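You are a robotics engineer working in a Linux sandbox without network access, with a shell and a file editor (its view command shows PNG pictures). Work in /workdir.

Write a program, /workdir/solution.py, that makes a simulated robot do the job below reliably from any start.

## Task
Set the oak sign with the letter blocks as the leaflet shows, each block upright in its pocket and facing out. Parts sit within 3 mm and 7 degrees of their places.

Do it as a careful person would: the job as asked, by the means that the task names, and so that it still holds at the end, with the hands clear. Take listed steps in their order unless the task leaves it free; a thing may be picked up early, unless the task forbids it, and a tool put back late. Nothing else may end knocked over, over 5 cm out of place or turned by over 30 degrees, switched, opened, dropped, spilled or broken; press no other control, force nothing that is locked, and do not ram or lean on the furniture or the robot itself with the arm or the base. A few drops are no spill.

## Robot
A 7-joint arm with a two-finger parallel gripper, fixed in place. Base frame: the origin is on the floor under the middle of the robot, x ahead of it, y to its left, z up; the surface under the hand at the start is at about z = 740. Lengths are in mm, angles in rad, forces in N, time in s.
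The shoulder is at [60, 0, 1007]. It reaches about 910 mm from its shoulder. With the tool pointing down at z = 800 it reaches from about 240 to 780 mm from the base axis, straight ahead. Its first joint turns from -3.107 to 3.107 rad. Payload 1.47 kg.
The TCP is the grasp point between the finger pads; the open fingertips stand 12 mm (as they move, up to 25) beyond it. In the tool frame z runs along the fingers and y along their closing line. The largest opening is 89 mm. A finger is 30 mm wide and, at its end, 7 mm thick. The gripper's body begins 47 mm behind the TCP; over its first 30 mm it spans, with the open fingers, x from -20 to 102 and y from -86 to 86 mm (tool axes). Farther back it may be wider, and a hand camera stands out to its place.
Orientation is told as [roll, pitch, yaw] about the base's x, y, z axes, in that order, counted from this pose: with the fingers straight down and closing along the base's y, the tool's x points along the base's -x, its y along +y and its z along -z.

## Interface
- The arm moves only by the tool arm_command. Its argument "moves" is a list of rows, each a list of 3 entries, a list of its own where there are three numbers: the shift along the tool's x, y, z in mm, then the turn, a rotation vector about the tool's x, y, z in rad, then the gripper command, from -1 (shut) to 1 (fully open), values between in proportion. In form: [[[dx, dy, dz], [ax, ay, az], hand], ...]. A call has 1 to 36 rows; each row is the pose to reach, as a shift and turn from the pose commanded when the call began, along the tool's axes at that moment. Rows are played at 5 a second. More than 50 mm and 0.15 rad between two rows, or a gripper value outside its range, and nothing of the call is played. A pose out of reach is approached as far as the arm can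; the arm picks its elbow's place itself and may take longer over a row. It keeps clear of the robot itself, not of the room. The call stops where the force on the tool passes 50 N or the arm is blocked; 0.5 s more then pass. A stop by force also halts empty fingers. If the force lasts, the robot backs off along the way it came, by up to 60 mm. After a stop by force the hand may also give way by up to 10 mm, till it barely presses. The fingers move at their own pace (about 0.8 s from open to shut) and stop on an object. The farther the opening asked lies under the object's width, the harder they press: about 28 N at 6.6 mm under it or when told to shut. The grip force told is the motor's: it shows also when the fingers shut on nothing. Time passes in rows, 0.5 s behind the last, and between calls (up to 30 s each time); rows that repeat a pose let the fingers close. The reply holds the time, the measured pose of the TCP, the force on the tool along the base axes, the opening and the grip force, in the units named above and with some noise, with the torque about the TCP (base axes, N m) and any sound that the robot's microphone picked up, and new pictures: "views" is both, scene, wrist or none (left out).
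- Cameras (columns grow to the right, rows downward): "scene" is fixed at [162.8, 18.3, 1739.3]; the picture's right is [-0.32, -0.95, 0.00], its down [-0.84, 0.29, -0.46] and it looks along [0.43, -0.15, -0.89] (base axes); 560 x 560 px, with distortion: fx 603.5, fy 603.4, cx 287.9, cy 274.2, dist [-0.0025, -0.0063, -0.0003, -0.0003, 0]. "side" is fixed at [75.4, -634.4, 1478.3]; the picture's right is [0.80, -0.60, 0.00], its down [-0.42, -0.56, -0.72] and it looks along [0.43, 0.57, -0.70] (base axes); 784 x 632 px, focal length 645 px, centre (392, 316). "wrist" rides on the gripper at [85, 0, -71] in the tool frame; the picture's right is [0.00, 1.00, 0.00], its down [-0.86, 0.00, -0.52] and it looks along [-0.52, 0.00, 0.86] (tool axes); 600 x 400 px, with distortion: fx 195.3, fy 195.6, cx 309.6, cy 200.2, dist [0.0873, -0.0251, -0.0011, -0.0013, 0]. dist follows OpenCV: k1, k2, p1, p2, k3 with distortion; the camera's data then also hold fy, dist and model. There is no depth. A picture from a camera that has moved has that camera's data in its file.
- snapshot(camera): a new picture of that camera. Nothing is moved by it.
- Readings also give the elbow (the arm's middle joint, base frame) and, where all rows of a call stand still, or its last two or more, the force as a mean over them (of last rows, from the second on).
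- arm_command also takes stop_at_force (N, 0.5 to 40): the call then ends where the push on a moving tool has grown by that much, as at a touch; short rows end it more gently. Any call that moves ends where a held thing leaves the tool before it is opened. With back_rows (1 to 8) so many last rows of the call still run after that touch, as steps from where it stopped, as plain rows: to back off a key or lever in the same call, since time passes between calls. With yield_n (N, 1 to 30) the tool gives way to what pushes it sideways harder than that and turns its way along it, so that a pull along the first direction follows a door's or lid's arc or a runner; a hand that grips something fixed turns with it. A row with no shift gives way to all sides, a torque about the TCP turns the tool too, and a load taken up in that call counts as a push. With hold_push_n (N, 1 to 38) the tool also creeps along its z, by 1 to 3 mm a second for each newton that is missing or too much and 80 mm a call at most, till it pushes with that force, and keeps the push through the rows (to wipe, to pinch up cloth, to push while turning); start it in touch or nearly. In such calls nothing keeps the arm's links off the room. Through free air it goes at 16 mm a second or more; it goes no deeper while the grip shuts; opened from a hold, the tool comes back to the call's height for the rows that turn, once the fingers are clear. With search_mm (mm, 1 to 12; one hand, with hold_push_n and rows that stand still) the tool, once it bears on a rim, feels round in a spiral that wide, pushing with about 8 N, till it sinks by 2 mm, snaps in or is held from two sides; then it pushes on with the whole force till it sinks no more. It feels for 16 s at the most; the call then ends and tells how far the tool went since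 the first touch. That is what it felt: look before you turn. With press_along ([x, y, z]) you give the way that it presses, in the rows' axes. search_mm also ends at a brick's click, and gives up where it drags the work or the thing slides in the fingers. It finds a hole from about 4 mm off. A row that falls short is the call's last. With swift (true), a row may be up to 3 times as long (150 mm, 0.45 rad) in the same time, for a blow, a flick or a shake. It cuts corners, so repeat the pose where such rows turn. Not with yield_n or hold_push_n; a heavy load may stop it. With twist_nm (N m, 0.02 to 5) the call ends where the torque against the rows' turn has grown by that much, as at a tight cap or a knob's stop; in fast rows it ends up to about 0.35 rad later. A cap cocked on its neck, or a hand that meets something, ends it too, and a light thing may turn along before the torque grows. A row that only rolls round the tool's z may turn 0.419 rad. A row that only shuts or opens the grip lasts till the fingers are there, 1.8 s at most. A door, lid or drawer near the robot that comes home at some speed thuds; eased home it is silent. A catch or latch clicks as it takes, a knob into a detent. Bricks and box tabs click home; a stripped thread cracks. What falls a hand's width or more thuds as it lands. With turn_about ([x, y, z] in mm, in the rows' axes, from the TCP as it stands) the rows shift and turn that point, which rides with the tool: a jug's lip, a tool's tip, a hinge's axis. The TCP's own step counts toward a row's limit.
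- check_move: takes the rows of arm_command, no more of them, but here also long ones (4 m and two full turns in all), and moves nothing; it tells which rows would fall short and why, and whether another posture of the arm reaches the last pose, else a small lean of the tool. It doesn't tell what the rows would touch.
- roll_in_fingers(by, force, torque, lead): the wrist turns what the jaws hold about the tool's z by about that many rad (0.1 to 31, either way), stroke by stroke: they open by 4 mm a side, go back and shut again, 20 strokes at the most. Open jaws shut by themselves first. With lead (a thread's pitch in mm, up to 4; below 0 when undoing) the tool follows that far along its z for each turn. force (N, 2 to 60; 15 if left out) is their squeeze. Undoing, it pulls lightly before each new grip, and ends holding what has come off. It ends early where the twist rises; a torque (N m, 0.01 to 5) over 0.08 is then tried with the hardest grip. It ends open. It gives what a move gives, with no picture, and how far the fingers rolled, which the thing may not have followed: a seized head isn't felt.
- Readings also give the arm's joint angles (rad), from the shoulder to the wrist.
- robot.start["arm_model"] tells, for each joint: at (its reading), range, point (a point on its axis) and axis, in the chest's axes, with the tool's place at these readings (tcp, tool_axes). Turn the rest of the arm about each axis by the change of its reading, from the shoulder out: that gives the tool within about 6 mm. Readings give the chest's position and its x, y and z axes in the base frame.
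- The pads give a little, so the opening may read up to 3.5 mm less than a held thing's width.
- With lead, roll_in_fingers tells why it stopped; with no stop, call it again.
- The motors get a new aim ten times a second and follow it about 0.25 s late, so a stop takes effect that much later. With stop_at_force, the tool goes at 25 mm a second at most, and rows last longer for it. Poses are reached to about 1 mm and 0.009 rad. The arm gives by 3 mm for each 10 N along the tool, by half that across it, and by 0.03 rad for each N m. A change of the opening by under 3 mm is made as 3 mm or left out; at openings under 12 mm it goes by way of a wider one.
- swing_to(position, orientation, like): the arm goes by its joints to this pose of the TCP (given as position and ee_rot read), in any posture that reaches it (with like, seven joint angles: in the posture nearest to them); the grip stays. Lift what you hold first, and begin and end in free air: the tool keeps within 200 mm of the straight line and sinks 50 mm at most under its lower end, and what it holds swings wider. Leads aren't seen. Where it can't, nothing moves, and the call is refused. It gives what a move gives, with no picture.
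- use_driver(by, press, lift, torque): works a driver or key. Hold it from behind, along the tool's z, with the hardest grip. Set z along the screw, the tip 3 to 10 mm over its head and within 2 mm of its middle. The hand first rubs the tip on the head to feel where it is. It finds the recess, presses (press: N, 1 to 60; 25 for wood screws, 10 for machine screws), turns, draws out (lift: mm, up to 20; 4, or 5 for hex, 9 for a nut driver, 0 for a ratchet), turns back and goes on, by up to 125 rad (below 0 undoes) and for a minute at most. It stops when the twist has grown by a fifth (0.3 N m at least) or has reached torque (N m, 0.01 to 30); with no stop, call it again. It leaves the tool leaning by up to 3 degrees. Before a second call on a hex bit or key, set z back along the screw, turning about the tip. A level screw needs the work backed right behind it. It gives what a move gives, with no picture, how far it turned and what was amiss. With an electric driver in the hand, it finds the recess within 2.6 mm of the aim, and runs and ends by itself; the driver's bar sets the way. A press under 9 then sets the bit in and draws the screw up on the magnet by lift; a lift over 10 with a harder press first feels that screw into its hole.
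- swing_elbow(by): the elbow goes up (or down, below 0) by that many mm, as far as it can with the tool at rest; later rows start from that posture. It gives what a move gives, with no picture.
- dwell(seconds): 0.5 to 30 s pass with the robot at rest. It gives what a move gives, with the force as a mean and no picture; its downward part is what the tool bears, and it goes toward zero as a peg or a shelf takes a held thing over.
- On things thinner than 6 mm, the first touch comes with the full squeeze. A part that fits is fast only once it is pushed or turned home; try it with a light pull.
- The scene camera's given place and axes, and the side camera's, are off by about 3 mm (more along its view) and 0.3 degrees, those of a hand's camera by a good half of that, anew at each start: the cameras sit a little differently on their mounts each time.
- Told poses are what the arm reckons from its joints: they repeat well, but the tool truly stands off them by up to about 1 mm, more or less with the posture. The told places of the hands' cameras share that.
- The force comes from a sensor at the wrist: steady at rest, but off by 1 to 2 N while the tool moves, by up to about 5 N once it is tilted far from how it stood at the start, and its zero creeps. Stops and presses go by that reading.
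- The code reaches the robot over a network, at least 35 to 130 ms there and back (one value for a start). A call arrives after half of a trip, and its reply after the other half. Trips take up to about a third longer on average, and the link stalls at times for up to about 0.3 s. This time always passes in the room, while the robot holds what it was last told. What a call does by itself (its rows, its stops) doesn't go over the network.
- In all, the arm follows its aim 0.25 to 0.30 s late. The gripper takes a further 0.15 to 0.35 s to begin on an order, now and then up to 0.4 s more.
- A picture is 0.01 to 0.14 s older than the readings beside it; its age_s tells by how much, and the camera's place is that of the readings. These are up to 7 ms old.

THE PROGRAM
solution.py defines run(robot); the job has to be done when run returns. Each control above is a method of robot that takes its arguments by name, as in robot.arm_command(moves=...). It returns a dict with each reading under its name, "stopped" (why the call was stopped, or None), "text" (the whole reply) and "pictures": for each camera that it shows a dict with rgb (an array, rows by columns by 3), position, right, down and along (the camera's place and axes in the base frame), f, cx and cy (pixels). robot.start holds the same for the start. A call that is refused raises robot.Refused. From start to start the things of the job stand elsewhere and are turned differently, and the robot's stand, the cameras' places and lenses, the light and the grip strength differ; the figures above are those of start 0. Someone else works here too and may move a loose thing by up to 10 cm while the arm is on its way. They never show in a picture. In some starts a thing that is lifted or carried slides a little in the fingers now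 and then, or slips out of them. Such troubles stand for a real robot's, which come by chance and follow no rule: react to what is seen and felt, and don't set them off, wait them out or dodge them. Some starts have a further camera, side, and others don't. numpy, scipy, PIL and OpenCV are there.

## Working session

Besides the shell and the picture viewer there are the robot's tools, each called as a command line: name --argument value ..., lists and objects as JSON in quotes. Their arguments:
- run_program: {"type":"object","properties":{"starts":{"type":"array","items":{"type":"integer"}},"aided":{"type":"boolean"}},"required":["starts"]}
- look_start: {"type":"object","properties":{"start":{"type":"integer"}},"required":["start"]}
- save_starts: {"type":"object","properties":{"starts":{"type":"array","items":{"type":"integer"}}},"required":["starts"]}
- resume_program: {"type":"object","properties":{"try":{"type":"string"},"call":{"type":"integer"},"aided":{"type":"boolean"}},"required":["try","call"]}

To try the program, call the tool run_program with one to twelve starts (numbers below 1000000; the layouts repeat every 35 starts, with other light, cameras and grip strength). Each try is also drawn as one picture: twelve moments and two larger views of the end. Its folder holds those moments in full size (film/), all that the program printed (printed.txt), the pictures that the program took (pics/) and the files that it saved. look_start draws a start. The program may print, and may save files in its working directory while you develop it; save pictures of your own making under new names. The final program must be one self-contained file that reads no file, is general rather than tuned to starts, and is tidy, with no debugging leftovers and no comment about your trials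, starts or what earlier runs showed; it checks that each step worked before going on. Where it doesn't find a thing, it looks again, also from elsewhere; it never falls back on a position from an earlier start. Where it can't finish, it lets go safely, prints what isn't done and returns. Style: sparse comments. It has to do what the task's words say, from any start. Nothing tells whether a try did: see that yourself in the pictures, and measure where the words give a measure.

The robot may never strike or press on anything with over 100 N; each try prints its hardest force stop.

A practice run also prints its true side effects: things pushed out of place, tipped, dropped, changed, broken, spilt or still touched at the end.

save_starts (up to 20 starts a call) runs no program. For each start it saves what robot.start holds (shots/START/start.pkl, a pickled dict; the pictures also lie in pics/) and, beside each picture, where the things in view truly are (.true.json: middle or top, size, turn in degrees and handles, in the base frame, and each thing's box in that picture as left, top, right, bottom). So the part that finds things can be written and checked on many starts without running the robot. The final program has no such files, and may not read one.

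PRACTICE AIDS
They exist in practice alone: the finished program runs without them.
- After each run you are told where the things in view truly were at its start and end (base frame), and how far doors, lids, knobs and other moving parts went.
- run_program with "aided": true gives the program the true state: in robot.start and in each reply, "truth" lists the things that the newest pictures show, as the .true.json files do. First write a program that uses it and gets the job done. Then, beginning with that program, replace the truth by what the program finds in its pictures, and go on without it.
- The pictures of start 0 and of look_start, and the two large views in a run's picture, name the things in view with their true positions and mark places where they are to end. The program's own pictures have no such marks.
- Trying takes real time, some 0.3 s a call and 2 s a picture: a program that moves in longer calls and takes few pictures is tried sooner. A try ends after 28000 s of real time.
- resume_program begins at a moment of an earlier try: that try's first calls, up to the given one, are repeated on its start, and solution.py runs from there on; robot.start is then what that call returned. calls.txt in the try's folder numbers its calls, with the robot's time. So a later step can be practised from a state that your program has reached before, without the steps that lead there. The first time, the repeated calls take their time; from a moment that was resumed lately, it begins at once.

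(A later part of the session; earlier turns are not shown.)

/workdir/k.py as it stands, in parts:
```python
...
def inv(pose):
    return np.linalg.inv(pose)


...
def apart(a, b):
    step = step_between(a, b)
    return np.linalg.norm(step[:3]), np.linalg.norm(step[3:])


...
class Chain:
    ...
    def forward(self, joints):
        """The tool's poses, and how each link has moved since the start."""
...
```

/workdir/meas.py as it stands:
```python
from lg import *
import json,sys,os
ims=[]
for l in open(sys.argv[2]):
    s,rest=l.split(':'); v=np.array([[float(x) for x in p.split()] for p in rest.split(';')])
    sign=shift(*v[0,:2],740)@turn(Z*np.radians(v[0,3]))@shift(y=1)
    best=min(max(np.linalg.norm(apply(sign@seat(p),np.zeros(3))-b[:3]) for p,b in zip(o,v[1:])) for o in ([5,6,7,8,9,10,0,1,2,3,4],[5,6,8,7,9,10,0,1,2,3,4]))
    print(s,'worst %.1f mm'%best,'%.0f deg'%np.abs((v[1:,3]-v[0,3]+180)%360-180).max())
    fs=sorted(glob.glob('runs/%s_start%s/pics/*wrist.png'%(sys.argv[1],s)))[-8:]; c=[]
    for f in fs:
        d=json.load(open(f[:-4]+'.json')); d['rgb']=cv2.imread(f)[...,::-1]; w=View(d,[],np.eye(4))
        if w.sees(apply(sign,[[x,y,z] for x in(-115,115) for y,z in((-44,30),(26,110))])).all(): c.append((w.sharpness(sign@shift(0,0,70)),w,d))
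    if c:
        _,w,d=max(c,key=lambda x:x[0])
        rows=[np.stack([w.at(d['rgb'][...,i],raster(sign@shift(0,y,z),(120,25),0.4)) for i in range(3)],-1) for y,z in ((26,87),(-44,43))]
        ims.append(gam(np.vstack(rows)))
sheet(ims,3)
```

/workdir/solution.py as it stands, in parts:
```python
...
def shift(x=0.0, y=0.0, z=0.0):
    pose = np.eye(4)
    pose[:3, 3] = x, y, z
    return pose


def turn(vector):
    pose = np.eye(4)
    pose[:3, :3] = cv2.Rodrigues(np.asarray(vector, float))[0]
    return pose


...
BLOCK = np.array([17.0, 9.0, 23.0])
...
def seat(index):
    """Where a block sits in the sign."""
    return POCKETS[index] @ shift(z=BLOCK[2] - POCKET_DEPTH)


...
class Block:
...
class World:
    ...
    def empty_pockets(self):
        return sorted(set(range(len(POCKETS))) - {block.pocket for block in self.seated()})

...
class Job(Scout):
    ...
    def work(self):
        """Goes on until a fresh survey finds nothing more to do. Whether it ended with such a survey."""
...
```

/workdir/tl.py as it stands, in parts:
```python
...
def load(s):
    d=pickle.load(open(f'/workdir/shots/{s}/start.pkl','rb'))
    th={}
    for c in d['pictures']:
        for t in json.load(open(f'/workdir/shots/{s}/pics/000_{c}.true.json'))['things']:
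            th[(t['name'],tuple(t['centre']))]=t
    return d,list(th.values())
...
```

```bash
cd /workdir && head -c 300 e14.txt; echo; cat > e24.txt <<'E'
7019:457 151 777 5;357 179 827 5;396 182 827 5;473 188 827 4;434 185 827 5;512 192 827 5;551 195 827 5;382 111 783 5;420 114 783 5;460 117 783 5;499 120 783 5;538 124 783 5
14001:558 61 777 131;596 -36 827 132;570 -7 827 132;544 22 827 131;518 52 827 132;492 81 827 131;467 110 827 131;635 24 783 132;609 54 783 132;584 83 783 131;558 113 783 132;532 142 783 131
14010:533 34 777 2;435 68 827 2;474 69 827 2;513 70 827 2;551 70 827 2;591 72 827 1;630 73 827 1;457 -1 783 2;495 0 783 2;535 0 783 2;574 1 783 2;612 3 783 1
14016:577 -3 777 1;479 32 827 1;518 32 827 1;596 33 827 1;557 32 827 1;635 34 827 1;673 34 827 0;499 -39 783 1;539 -37 783 1;578 -37 783 1;616 -36 783 1;656 -36 783 1
14029:594 -18 777 176;688 -61 827 176;649 -58 827 176;611 -55 827 176;572 -52 827 175;533 -49 827 175;493 -47 827 175;674 10 783 176;635 13 783 176;596 16 783 176;558 19 783 176;519 22 783 176
14031:547 106 777 -1;450 144 827 -1;489 144 827 -1;528 143 827 -1;567 142 827 -2;606 141 827 -1;645 140 827 0;469 73 783 -1;507 73 783 -1;547 72 783 -1;586 72 783 -1;625 71 783 -1
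14027:587 -116 777 173;679 -163 827 173;641 -158 827 174;564 -150 827 173;602 -154 827 174;525 -145 827 174;486 -141 827 173;669 -91 783 174;630 -86 783 173;590 -82 783 173;552 -77 783 173;513 -73 783 173
14034:518 28 777 -5;424 72 827 -6;463 69 827 -4;541 63 827 -5;502 66 827 -4;579 60 827 -5;618 56 827 -5;437 1 783 -4;477 -2 783 -4;515 -5 783 -4;554 -8 783 -5;593 -11 783 -5
14020:587 10 777 18;483 15 827 18;520 26 827 18;558 38 827 18;595 50 827 18;632 63 827 18;668 75 827 18;523 -46 783 18;561 -34 783 18;598 -22 783 18;635 -10 783 18;672 2 783 18
14011:426 167 777 -167;529 154 827 -167;491 146 827 -167;453 136 827 -167;415 128 827 -167;377 119 827 -167;339 111 827 -167;495 218 783 -167;456 210 783 -167;419 201 783 -167;381 192 783 -167;343 183 783 -167
14008:557 -44 777 177;653 -85 827 177;614 -83 827 177;536 -79 827 177;575 -81 827 178;496 -77 827 177;458 -75 827 177;637 -14 783 177;598 -12 783 178;559 -10 783 179;521 -8 783 177;482 -6 783 177
14024:567 63 777 98;545 -39 827 98;540 0 827 98;534 39 827 98;528 77 827 98;523 115 827 97;518 154 827 98;612 -10 783 98;606 29 783 98;601 68 783 98;595 106 783 98;589 145 783 98
E
python meas.py 024 e24.txt; cp solution.py final_c.py
```

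```text
1016:558 61 777 131;595 -36 827 131;570 -7 827 132;543 22 827 132;518 52 827 132;492 81 827 131;467 110 827 131;635 25 783 131;609 54 783 131;584 83 783 132;558 113 783 131;532 142 783 131
2038:558 -44 777 177;653 -84 827 177;614 -83 827 177;536 -78 827 177;575 -80 827 177;497 -76 827 177;458 -74 82
7019 worst 1.1 mm 1 deg
14001 worst 1.2 mm 1 deg
14010 worst 1.9 mm 1 deg
14016 worst 1.1 mm 1 deg
14029 worst 1.2 mm 1 deg
14031 worst 1.0 mm 1 deg
14027 worst 1.2 mm 1 deg
14034 worst 1.7 mm 1 deg
14020 worst 0.9 mm 0 deg
14011 worst 1.2 mm 0 deg
14008 worst 1.2 mm 2 deg
14024 worst 0.9 mm 1 deg
```

View /workdir/v/a.png

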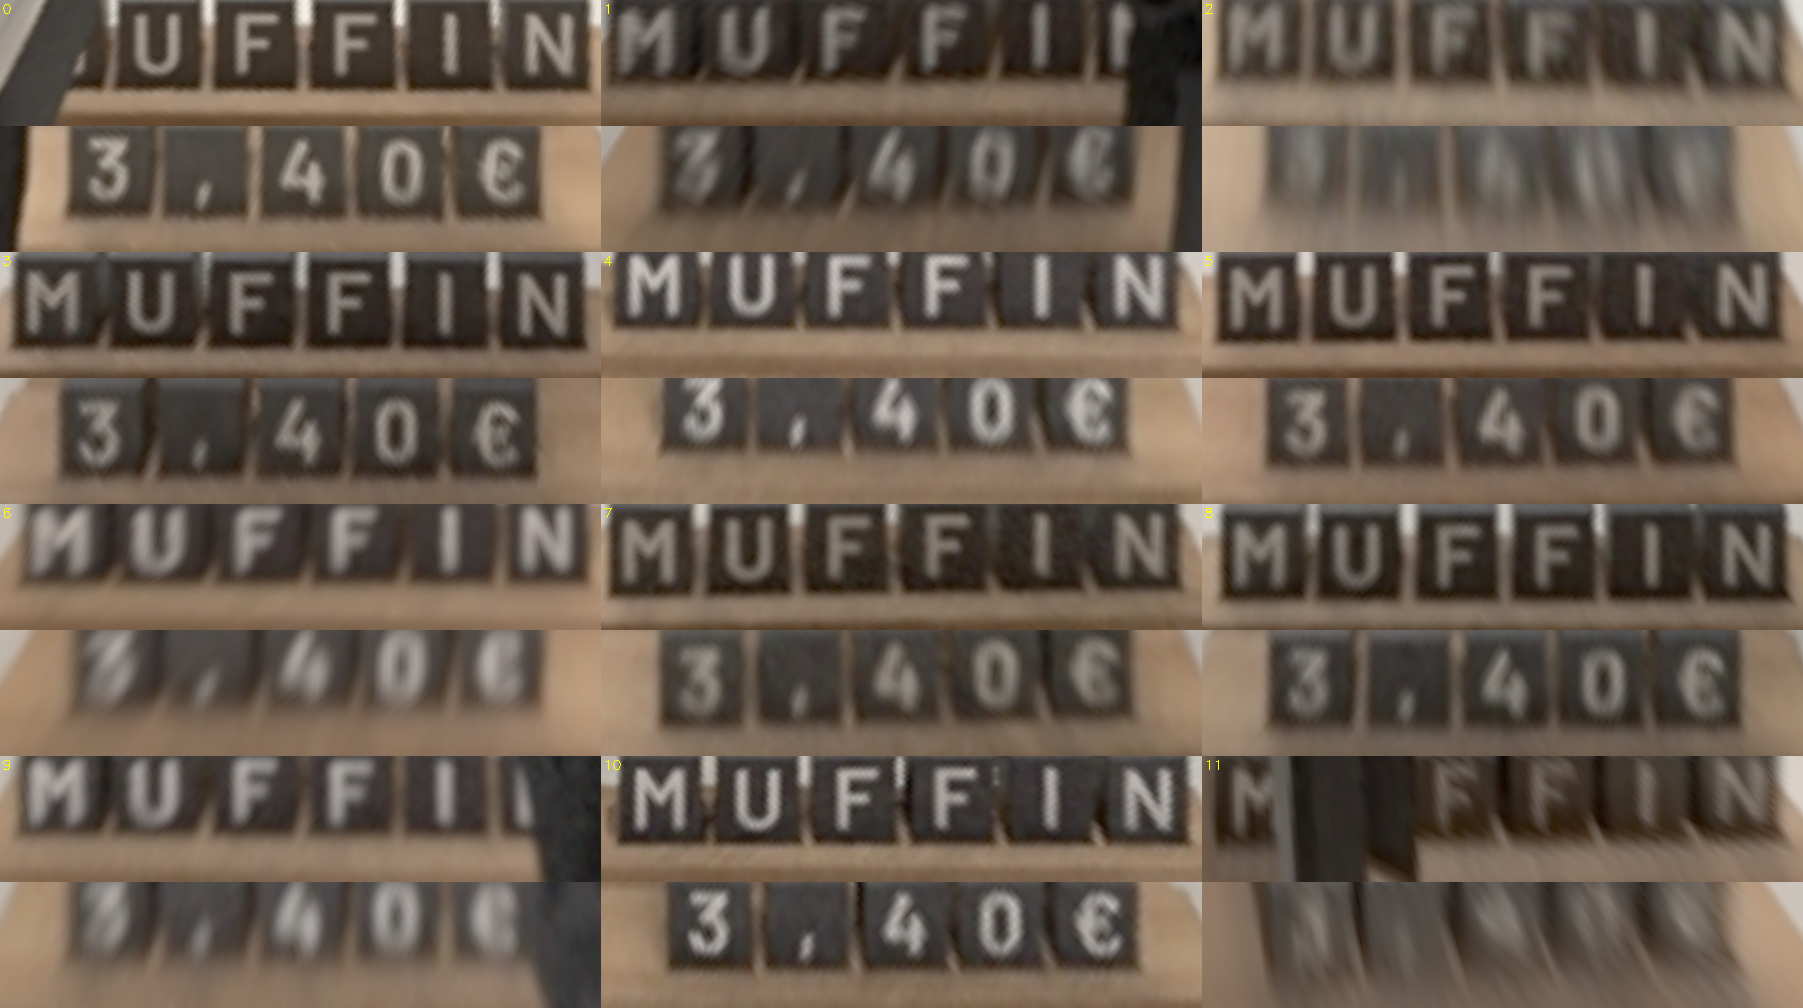

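resume_program --try "023_start7019" --call 649

```text
start 7019: the program crashed; ended at 1105 s after 0 calls; force stops 0; side effects: none; picture: runs/025_start7019/film.png
truly, at the start (base frame, mm): oak sign base middle [457.0, 151.0, 777.0], turned 5.0 degrees; letter block middle [716.0, -77.0, 763.0], turned 179.0 degrees; letter block middle [512.0, 467.0, 763.0], turned -138.0 degrees; letter block middle [427.0, 312.0, 763.0], turned 20.0 degrees; letter block middle [580.0, -108.0, 763.0], turned -70.0 degrees; letter block middle [517.0, 617.0, 763.0], turned 44.0 degrees; letter block middle [487.0, -192.0, 763.0], turned 172.0 degrees; letter block middle [662.0, 321.0, 763.0], turned -111.0 degrees; letter block middle [647.0, 244.0, 763.0], turned 8.0 degrees; letter block middle [688.0, 164.0, 763.0], turned -21.0 degrees; letter block middle [726.0, 66.0, 763.0], turned 51.0 degrees; letter block middle [640.0, -134.0, 763.0], turned 94.0 degrees
truly, at the end (base frame, mm): oak sign base middle [457.0, 150.0, 777.0], turned 4.0 degrees; letter block middle [356.0, 178.0, 827.0], turned 4.0 degrees; letter block middle [395.0, 181.0, 827.0], turned 4.0 degrees; letter block middle [434.0, 184.0, 827.0], turned 4.0 degrees; letter block middle [473.0, 187.0, 827.0], turned 4.0 degrees; letter block middle [512.0, 190.0, 827.0], turned 4.0 degrees; letter block middle [505.0, 340.0, 757.0], turned -97.0 degrees; letter block middle [382.0, 110.0, 783.0], turned 4.0 degrees; letter block middle [420.0, 112.0, 783.0], turned 5.0 degrees; letter block middle [459.0, 116.0, 783.0], turned 3.0 degrees; letter block middle [498.0, 119.0, 783.0], turned 4.0 degrees; letter block middle [537.0, 122.0, 783.0], turned 4.0 degrees
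Traceback (most recent call last):
  File "solution.py", line 1506, in run
    job = Job(robot)
  File "solution.py", line 1148, in __init__
    scene = robot.start['pictures']['scene']
            ~~~~~~~~~~~~~~~~~~~~~~~^^^^^^^^^
KeyError: 'scene'
```

```bash
cd /workdir && cat final_c.py > solution.py && cat >> solution.py <<'E'


# DEV ONLY
_se = sign_edges
def sign_edges(beside, riding):
    return _se(beside, riding if beside or riding else [(seat(p), BLOCK) for p in range(10)])
_pk = Job.park
def _park(j, goal):
    print('park', goal[:3, 3].round(), 'top', goal[:3, 2].round(2)); _pk(j, goal)
Job.park = _park
def run(robot):
    robot.start['pictures'] = robot.snapshot(camera='scene')['pictures']
    job = Job(robot); w = job.world
    w.sign = shift(457, 150, 740) @ turn(Z * 0.07)
    for p in range(10):
        b = Block(w.sign @ seat(p)); b.pocket = p; w.blocks.append(b)
    print(job.work(), w.empty_pockets())
E
```

```text
(no output)
```

resume_program --try "023_start7019" --call 649

```text
start 7019: the program ran to its end; ended at 1674 s after 238 calls; force stops 0; side effects: sign block is still touched; sign block is still touched; picture: runs/026_start7019/film.png
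truly, at the start (base frame, mm): oak sign base middle [457.0, 151.0, 777.0], turned 5.0 degrees; letter block middle [716.0, -77.0, 763.0], turned 179.0 degrees; letter block middle [512.0, 467.0, 763.0], turned -138.0 degrees; letter block middle [427.0, 312.0, 763.0], turned 20.0 degrees; letter block middle [580.0, -108.0, 763.0], turned -70.0 degrees; letter block middle [517.0, 617.0, 763.0], turned 44.0 degrees; letter block middle [487.0, -192.0, 763.0], turned 172.0 degrees; letter block middle [662.0, 321.0, 763.0], turned -111.0 degrees; letter block middle [647.0, 244.0, 763.0], turned 8.0 degrees; letter block middle [688.0, 164.0, 763.0], turned -21.0 degrees; letter block middle [726.0, 66.0, 763.0], turned 51.0 degrees; letter block middle [640.0, -134.0, 763.0], turned 94.0 degrees
truly, at the end (base frame, mm): oak sign base middle [455.0, 149.0, 777.0], turned 5.0 degrees; letter block middle [355.0, 177.0, 827.0], turned 5.0 degrees; letter block middle [394.0, 179.0, 827.0], turned 5.0 degrees; letter block middle [433.0, 179.0, 828.0], turned 5.0 degrees; letter block middle [472.0, 187.0, 827.0], turned 5.0 degrees; letter block middle [510.0, 190.0, 827.0], turned 5.0 degrees; letter block middle [509.0, 599.0, 749.0], turned 57.0 degrees; letter block middle [381.0, 109.0, 783.0], turned 5.0 degrees; letter block middle [419.0, 112.0, 783.0], turned 5.0 degrees; letter block middle [458.0, 115.0, 783.0], turned 4.0 degrees; letter block middle [497.0, 119.0, 783.0], turned 5.0 degrees; letter block middle [536.0, 122.0, 783.0], turned 5.0 degrees; leaflet middle [864.0, 200.0, 873.0], turned -90.0 degrees
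park [500. 340. 757.] top [-0.61  0.79  0.  ]
Looking again: a block is not where it was
park [495. 350. 757.] top [ 0.63 -0.78  0.  ]
Looking again: a block is not where it was
park [545. -10. 763.] top [-0. -0. -1.]
Looking again: a block slipped out of the fingers
Looking again: a block is not where it was
Looking again: stopped in row 5: the arm was blocked (forearm on something outside); the commanded pose is now the measured one
Looking again: no free way
Looking again: no free way
Looking again: no free way
Looking again: no free way
Looking again: no free way
Looking again: no free way
Looking again: no free way
Looking again: no free way
Looking again: no free way
Looking again: no free way
Looking again: no free way
False [10]
```

```bash
cd /workdir && cp final_c.py solution.py && cmp solution.py runs/024_start14024/solution.py && echo same; grep -c "DEV ONLY" solution.py; cat runs/024_*/printed.txt | sort | uniq -c
```

```text
same
0
      1 Looking again: a block is not where it was
      8 Looking again: a block slipped out of the fingers
      2 Looking again: a block would not go into its pocket
```

View /workdir/runs/026_start7019/film.png

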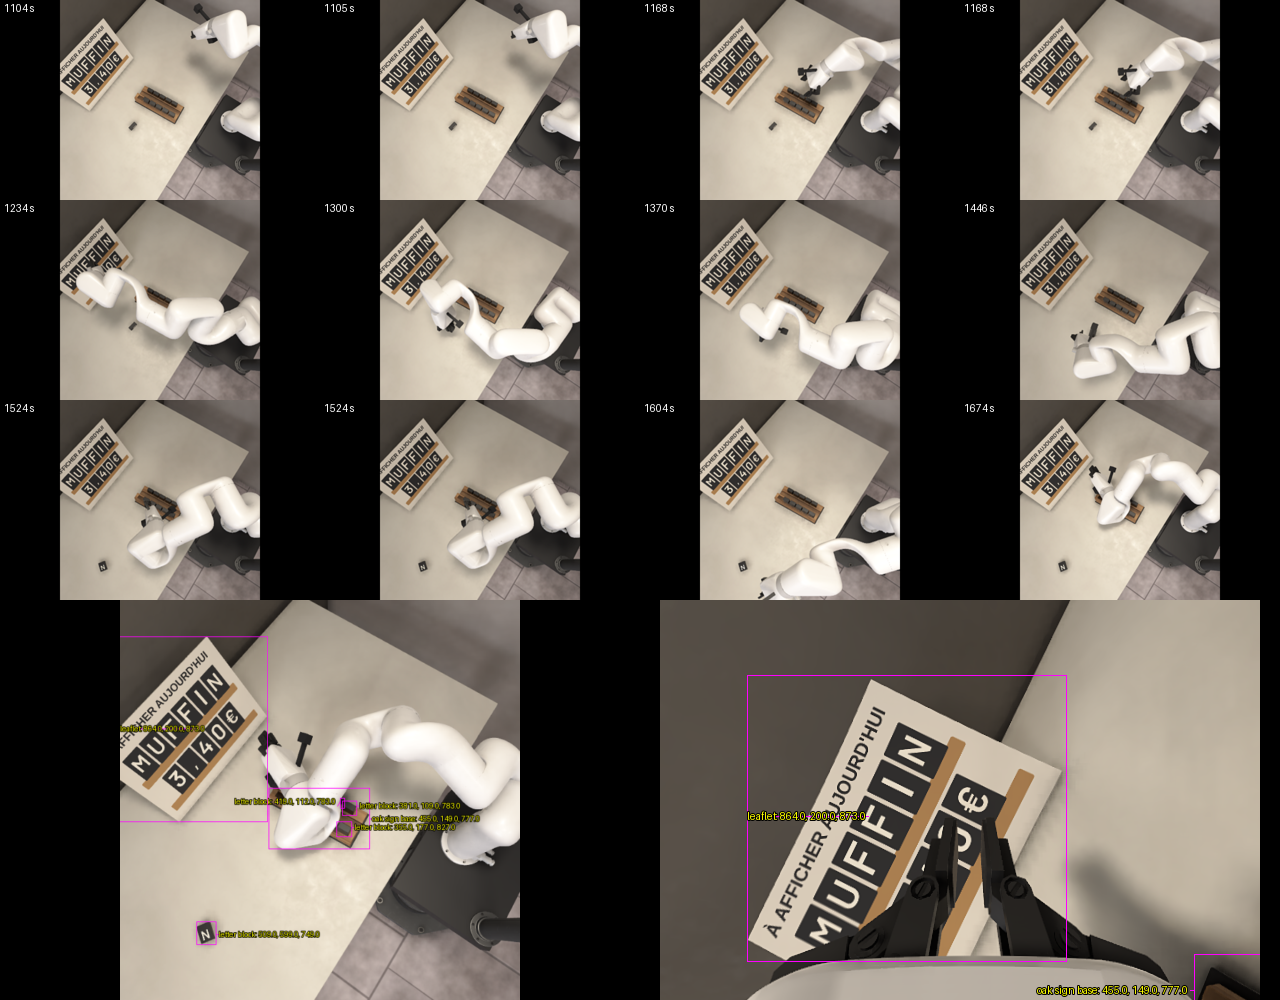

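```bash
cd /workdir && ls runs/026_start7019 runs/026_start7019/film; tail -40 runs/026_start7019/calls.txt; python - <<'E'
import cv2,glob,numpy as np
f=sorted(glob.glob('/workdir/runs/026_start7019/pics/*_wrist.png'))
print(len(f))
ims=[]
for x in f[-56:]:
    i=cv2.resize(cv2.imread(x),(270,180)); cv2.putText(i,x.split('/')[-1][:3],(3,15),0,.5,(0,0,255),1); ims.append(i)
while len(ims)%7: ims.append(ims[0]*0)
cv2.imwrite('/workdir/v/b.png',np.vstack([np.hstack(ims[i:i+7]) for i in range(0,len(ims),7)]))
E
```

```text
runs/026_start7019:
calls.txt
film
film.png
pics
printed.txt
solution.py

runs/026_start7019/film:
00_1104s.png
01_1105s.png
02_1168s.png
03_1168s.png
04_1234s.png
05_1300s.png
06_1370s.png
07_1446s.png
08_1524s.png
09_1524s.png
10_1604s.png
11_1674s.png
837 1591.8 s arm_command
838 1595.4 s arm_command
839 1596.2 s arm_command
840 1596.9 s arm_command
841 1602.4 s swing_to
842 1603.3 s arm_command
843 1603.4 s snapshot
844 1604.2 s arm_command
845 1610.1 s arm_command
846 1611.7 s arm_command
847 1612.7 s arm_command
848 1612.7 s snapshot
849 1613.6 s arm_command
850 1619.0 s arm_command
851 1622.6 s arm_command
852 1626.0 s swing_to
853 1627.0 s arm_command
854 1627.0 s snapshot
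855 1627.9 s arm_command
856 1634.4 s arm_command
857 1637.3 s arm_command
858 1641.4 s swing_to
859 1642.4 s arm_command
860 1642.5 s snapshot
861 1649.2 s arm_command
862 1654.6 s arm_command
863 1656.9 s arm_command
864 1659.9 s arm_command
865 1660.9 s arm_command
866 1661.0 s snapshot
867 1662.4 s arm_command
868 1663.5 s arm_command
869 1665.1 s arm_command
870 1666.3 s arm_command
871 1668.5 s arm_command
872 1669.5 s arm_command
873 1669.5 s snapshot
874 1670.4 s arm_command
875 1672.5 s arm_command
876 1674.1 s arm_command
40
```

View /workdir/v/b.png

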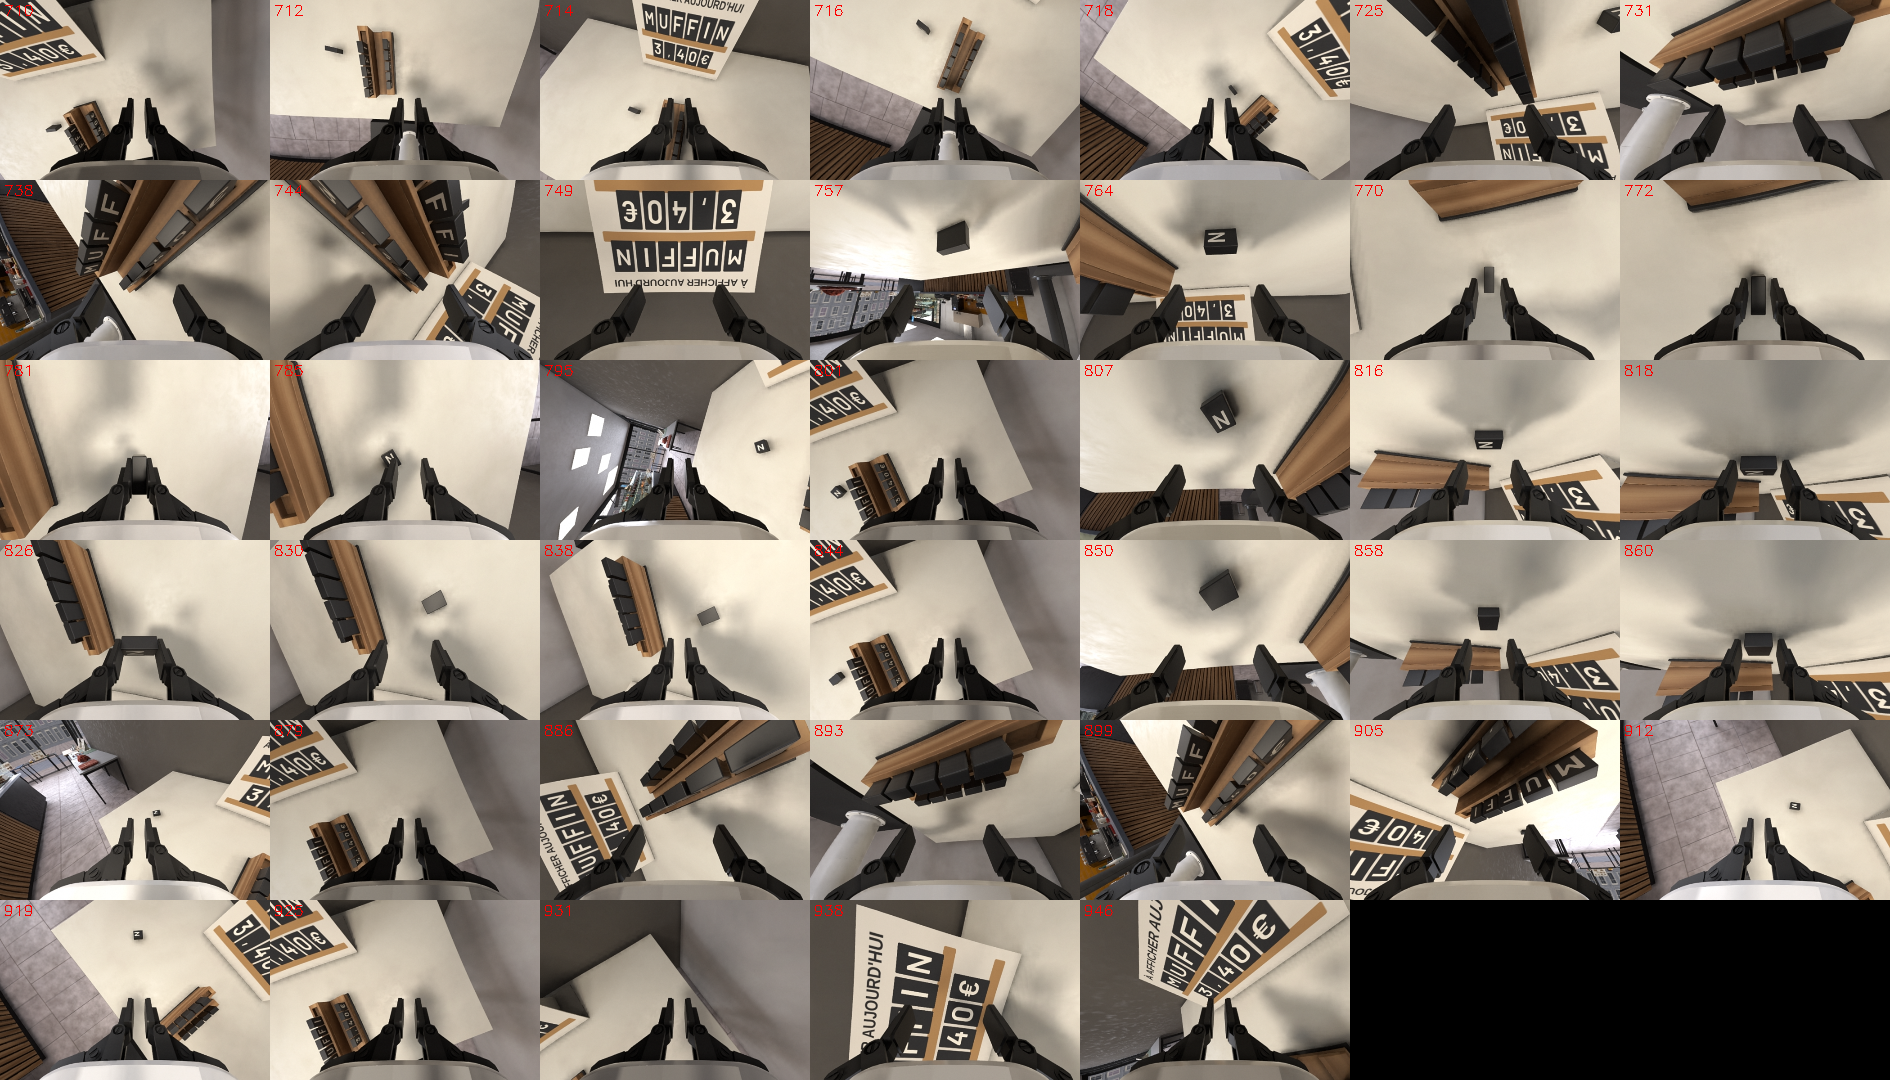

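```bash
cd /workdir && cat final_c.py > solution.py && cat >> solution.py <<'E'


# DEV ONLY
_se = sign_edges
def sign_edges(beside, riding):
    return _se(beside, riding if beside or riding else [(seat(p), BLOCK) for p in range(10)])
_pk = Job.park
def _park(j, goal):
    print('park', goal[:3, 3].round(), 'top', goal[:3, 2].round(2)); _pk(j, goal)
Job.park = _park
def run(robot):
    robot.start['pictures'] = robot.snapshot(camera='scene')['pictures']
    m = robot.start['arm_model']
    print('model at', m['at'], m['tcp'], 'now', robot.start['joint angles'], robot.start['position'])
    job = Job(robot); w = job.world; c = job.arm.chain
    print('model error', apart(c.forward(job.arm.joints)[0][0], job.arm.pose))
    c.tool = inv(c.forward(job.arm.joints)[1][0, -1]) @ job.arm.pose
    w.sign = shift(457, 150, 740) @ turn(Z * 0.07)
    for p in range(10):
        b = Block(w.sign @ seat(p)); b.pocket = p; w.blocks.append(b)
    print(job.work(), w.empty_pockets())
E
python - <<'E'
from k import *
from tl import load
print('at real starts, model vs reading:',max(np.abs(np.array(load(s)[0]['arm_model']['at'])-load(s)[0]['joint angles']).max() for s in range(35)))
E
```

```text
at real starts, model vs reading: 0.0012799999999999478
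```

resume_program --try "023_start7019" --call 649

```text
start 7019: the program ran to its end; ended at 1606 s after 284 calls; force stops 0; side effects: none; picture: runs/027_start7019/film.png
truly, at the start (base frame, mm): oak sign base middle [457.0, 151.0, 777.0], turned 5.0 degrees; letter block middle [716.0, -77.0, 763.0], turned 179.0 degrees; letter block middle [512.0, 467.0, 763.0], turned -138.0 degrees; letter block middle [427.0, 312.0, 763.0], turned 20.0 degrees; letter block middle [580.0, -108.0, 763.0], turned -70.0 degrees; letter block middle [517.0, 617.0, 763.0], turned 44.0 degrees; letter block middle [487.0, -192.0, 763.0], turned 172.0 degrees; letter block middle [662.0, 321.0, 763.0], turned -111.0 degrees; letter block middle [647.0, 244.0, 763.0], turned 8.0 degrees; letter block middle [688.0, 164.0, 763.0], turned -21.0 degrees; letter block middle [726.0, 66.0, 763.0], turned 51.0 degrees; letter block middle [640.0, -134.0, 763.0], turned 94.0 degrees
truly, at the end (base frame, mm): oak sign base middle [457.0, 150.0, 777.0], turned 4.0 degrees; letter block middle [356.0, 178.0, 827.0], turned 4.0 degrees; letter block middle [395.0, 181.0, 827.0], turned 4.0 degrees; letter block middle [434.0, 184.0, 827.0], turned 4.0 degrees; letter block middle [473.0, 187.0, 827.0], turned 4.0 degrees; letter block middle [512.0, 190.0, 827.0], turned 4.0 degrees; letter block middle [551.0, 193.0, 827.0], turned 4.0 degrees; letter block middle [382.0, 110.0, 783.0], turned 4.0 degrees; letter block middle [420.0, 112.0, 783.0], turned 5.0 degrees; letter block middle [459.0, 116.0, 783.0], turned 3.0 degrees; letter block middle [498.0, 119.0, 783.0], turned 4.0 degrees; letter block middle [537.0, 122.0, 783.0], turned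 4.0 degrees
model at [-0.76411, -0.24435, 0.29269, 2.15007, 0.07418, 1.22644, 2.63667] [428.9, -174.0, 6.9] now [-0.372, -0.634, -0.009, 2.522, -0.009, 0.654, 0.007] [450.0, -156.3, 1079.5]
model error (np.float64(71.46018172560119), np.float64(2.7761429792456487))
park [495. 335. 757.] top [-0.99  0.13  0.  ]
Looking again: a block slipped out of the fingers
park [500. 330. 757.] top [-0.99  0.14  0.  ]
Looking again: a block slipped out of the fingers
park [615. -10. 763.] top [ 0.  0. -1.]
park [615. -10. 757.] top [-0.72 -0.69  0.  ]
park [615. -10. 763.] top [0. 0. 1.]
True []
```

```bash
cd /workdir && cp final_c.py solution.py && cmp solution.py runs/024_start14024/solution.py && echo same
```

```text
same
```

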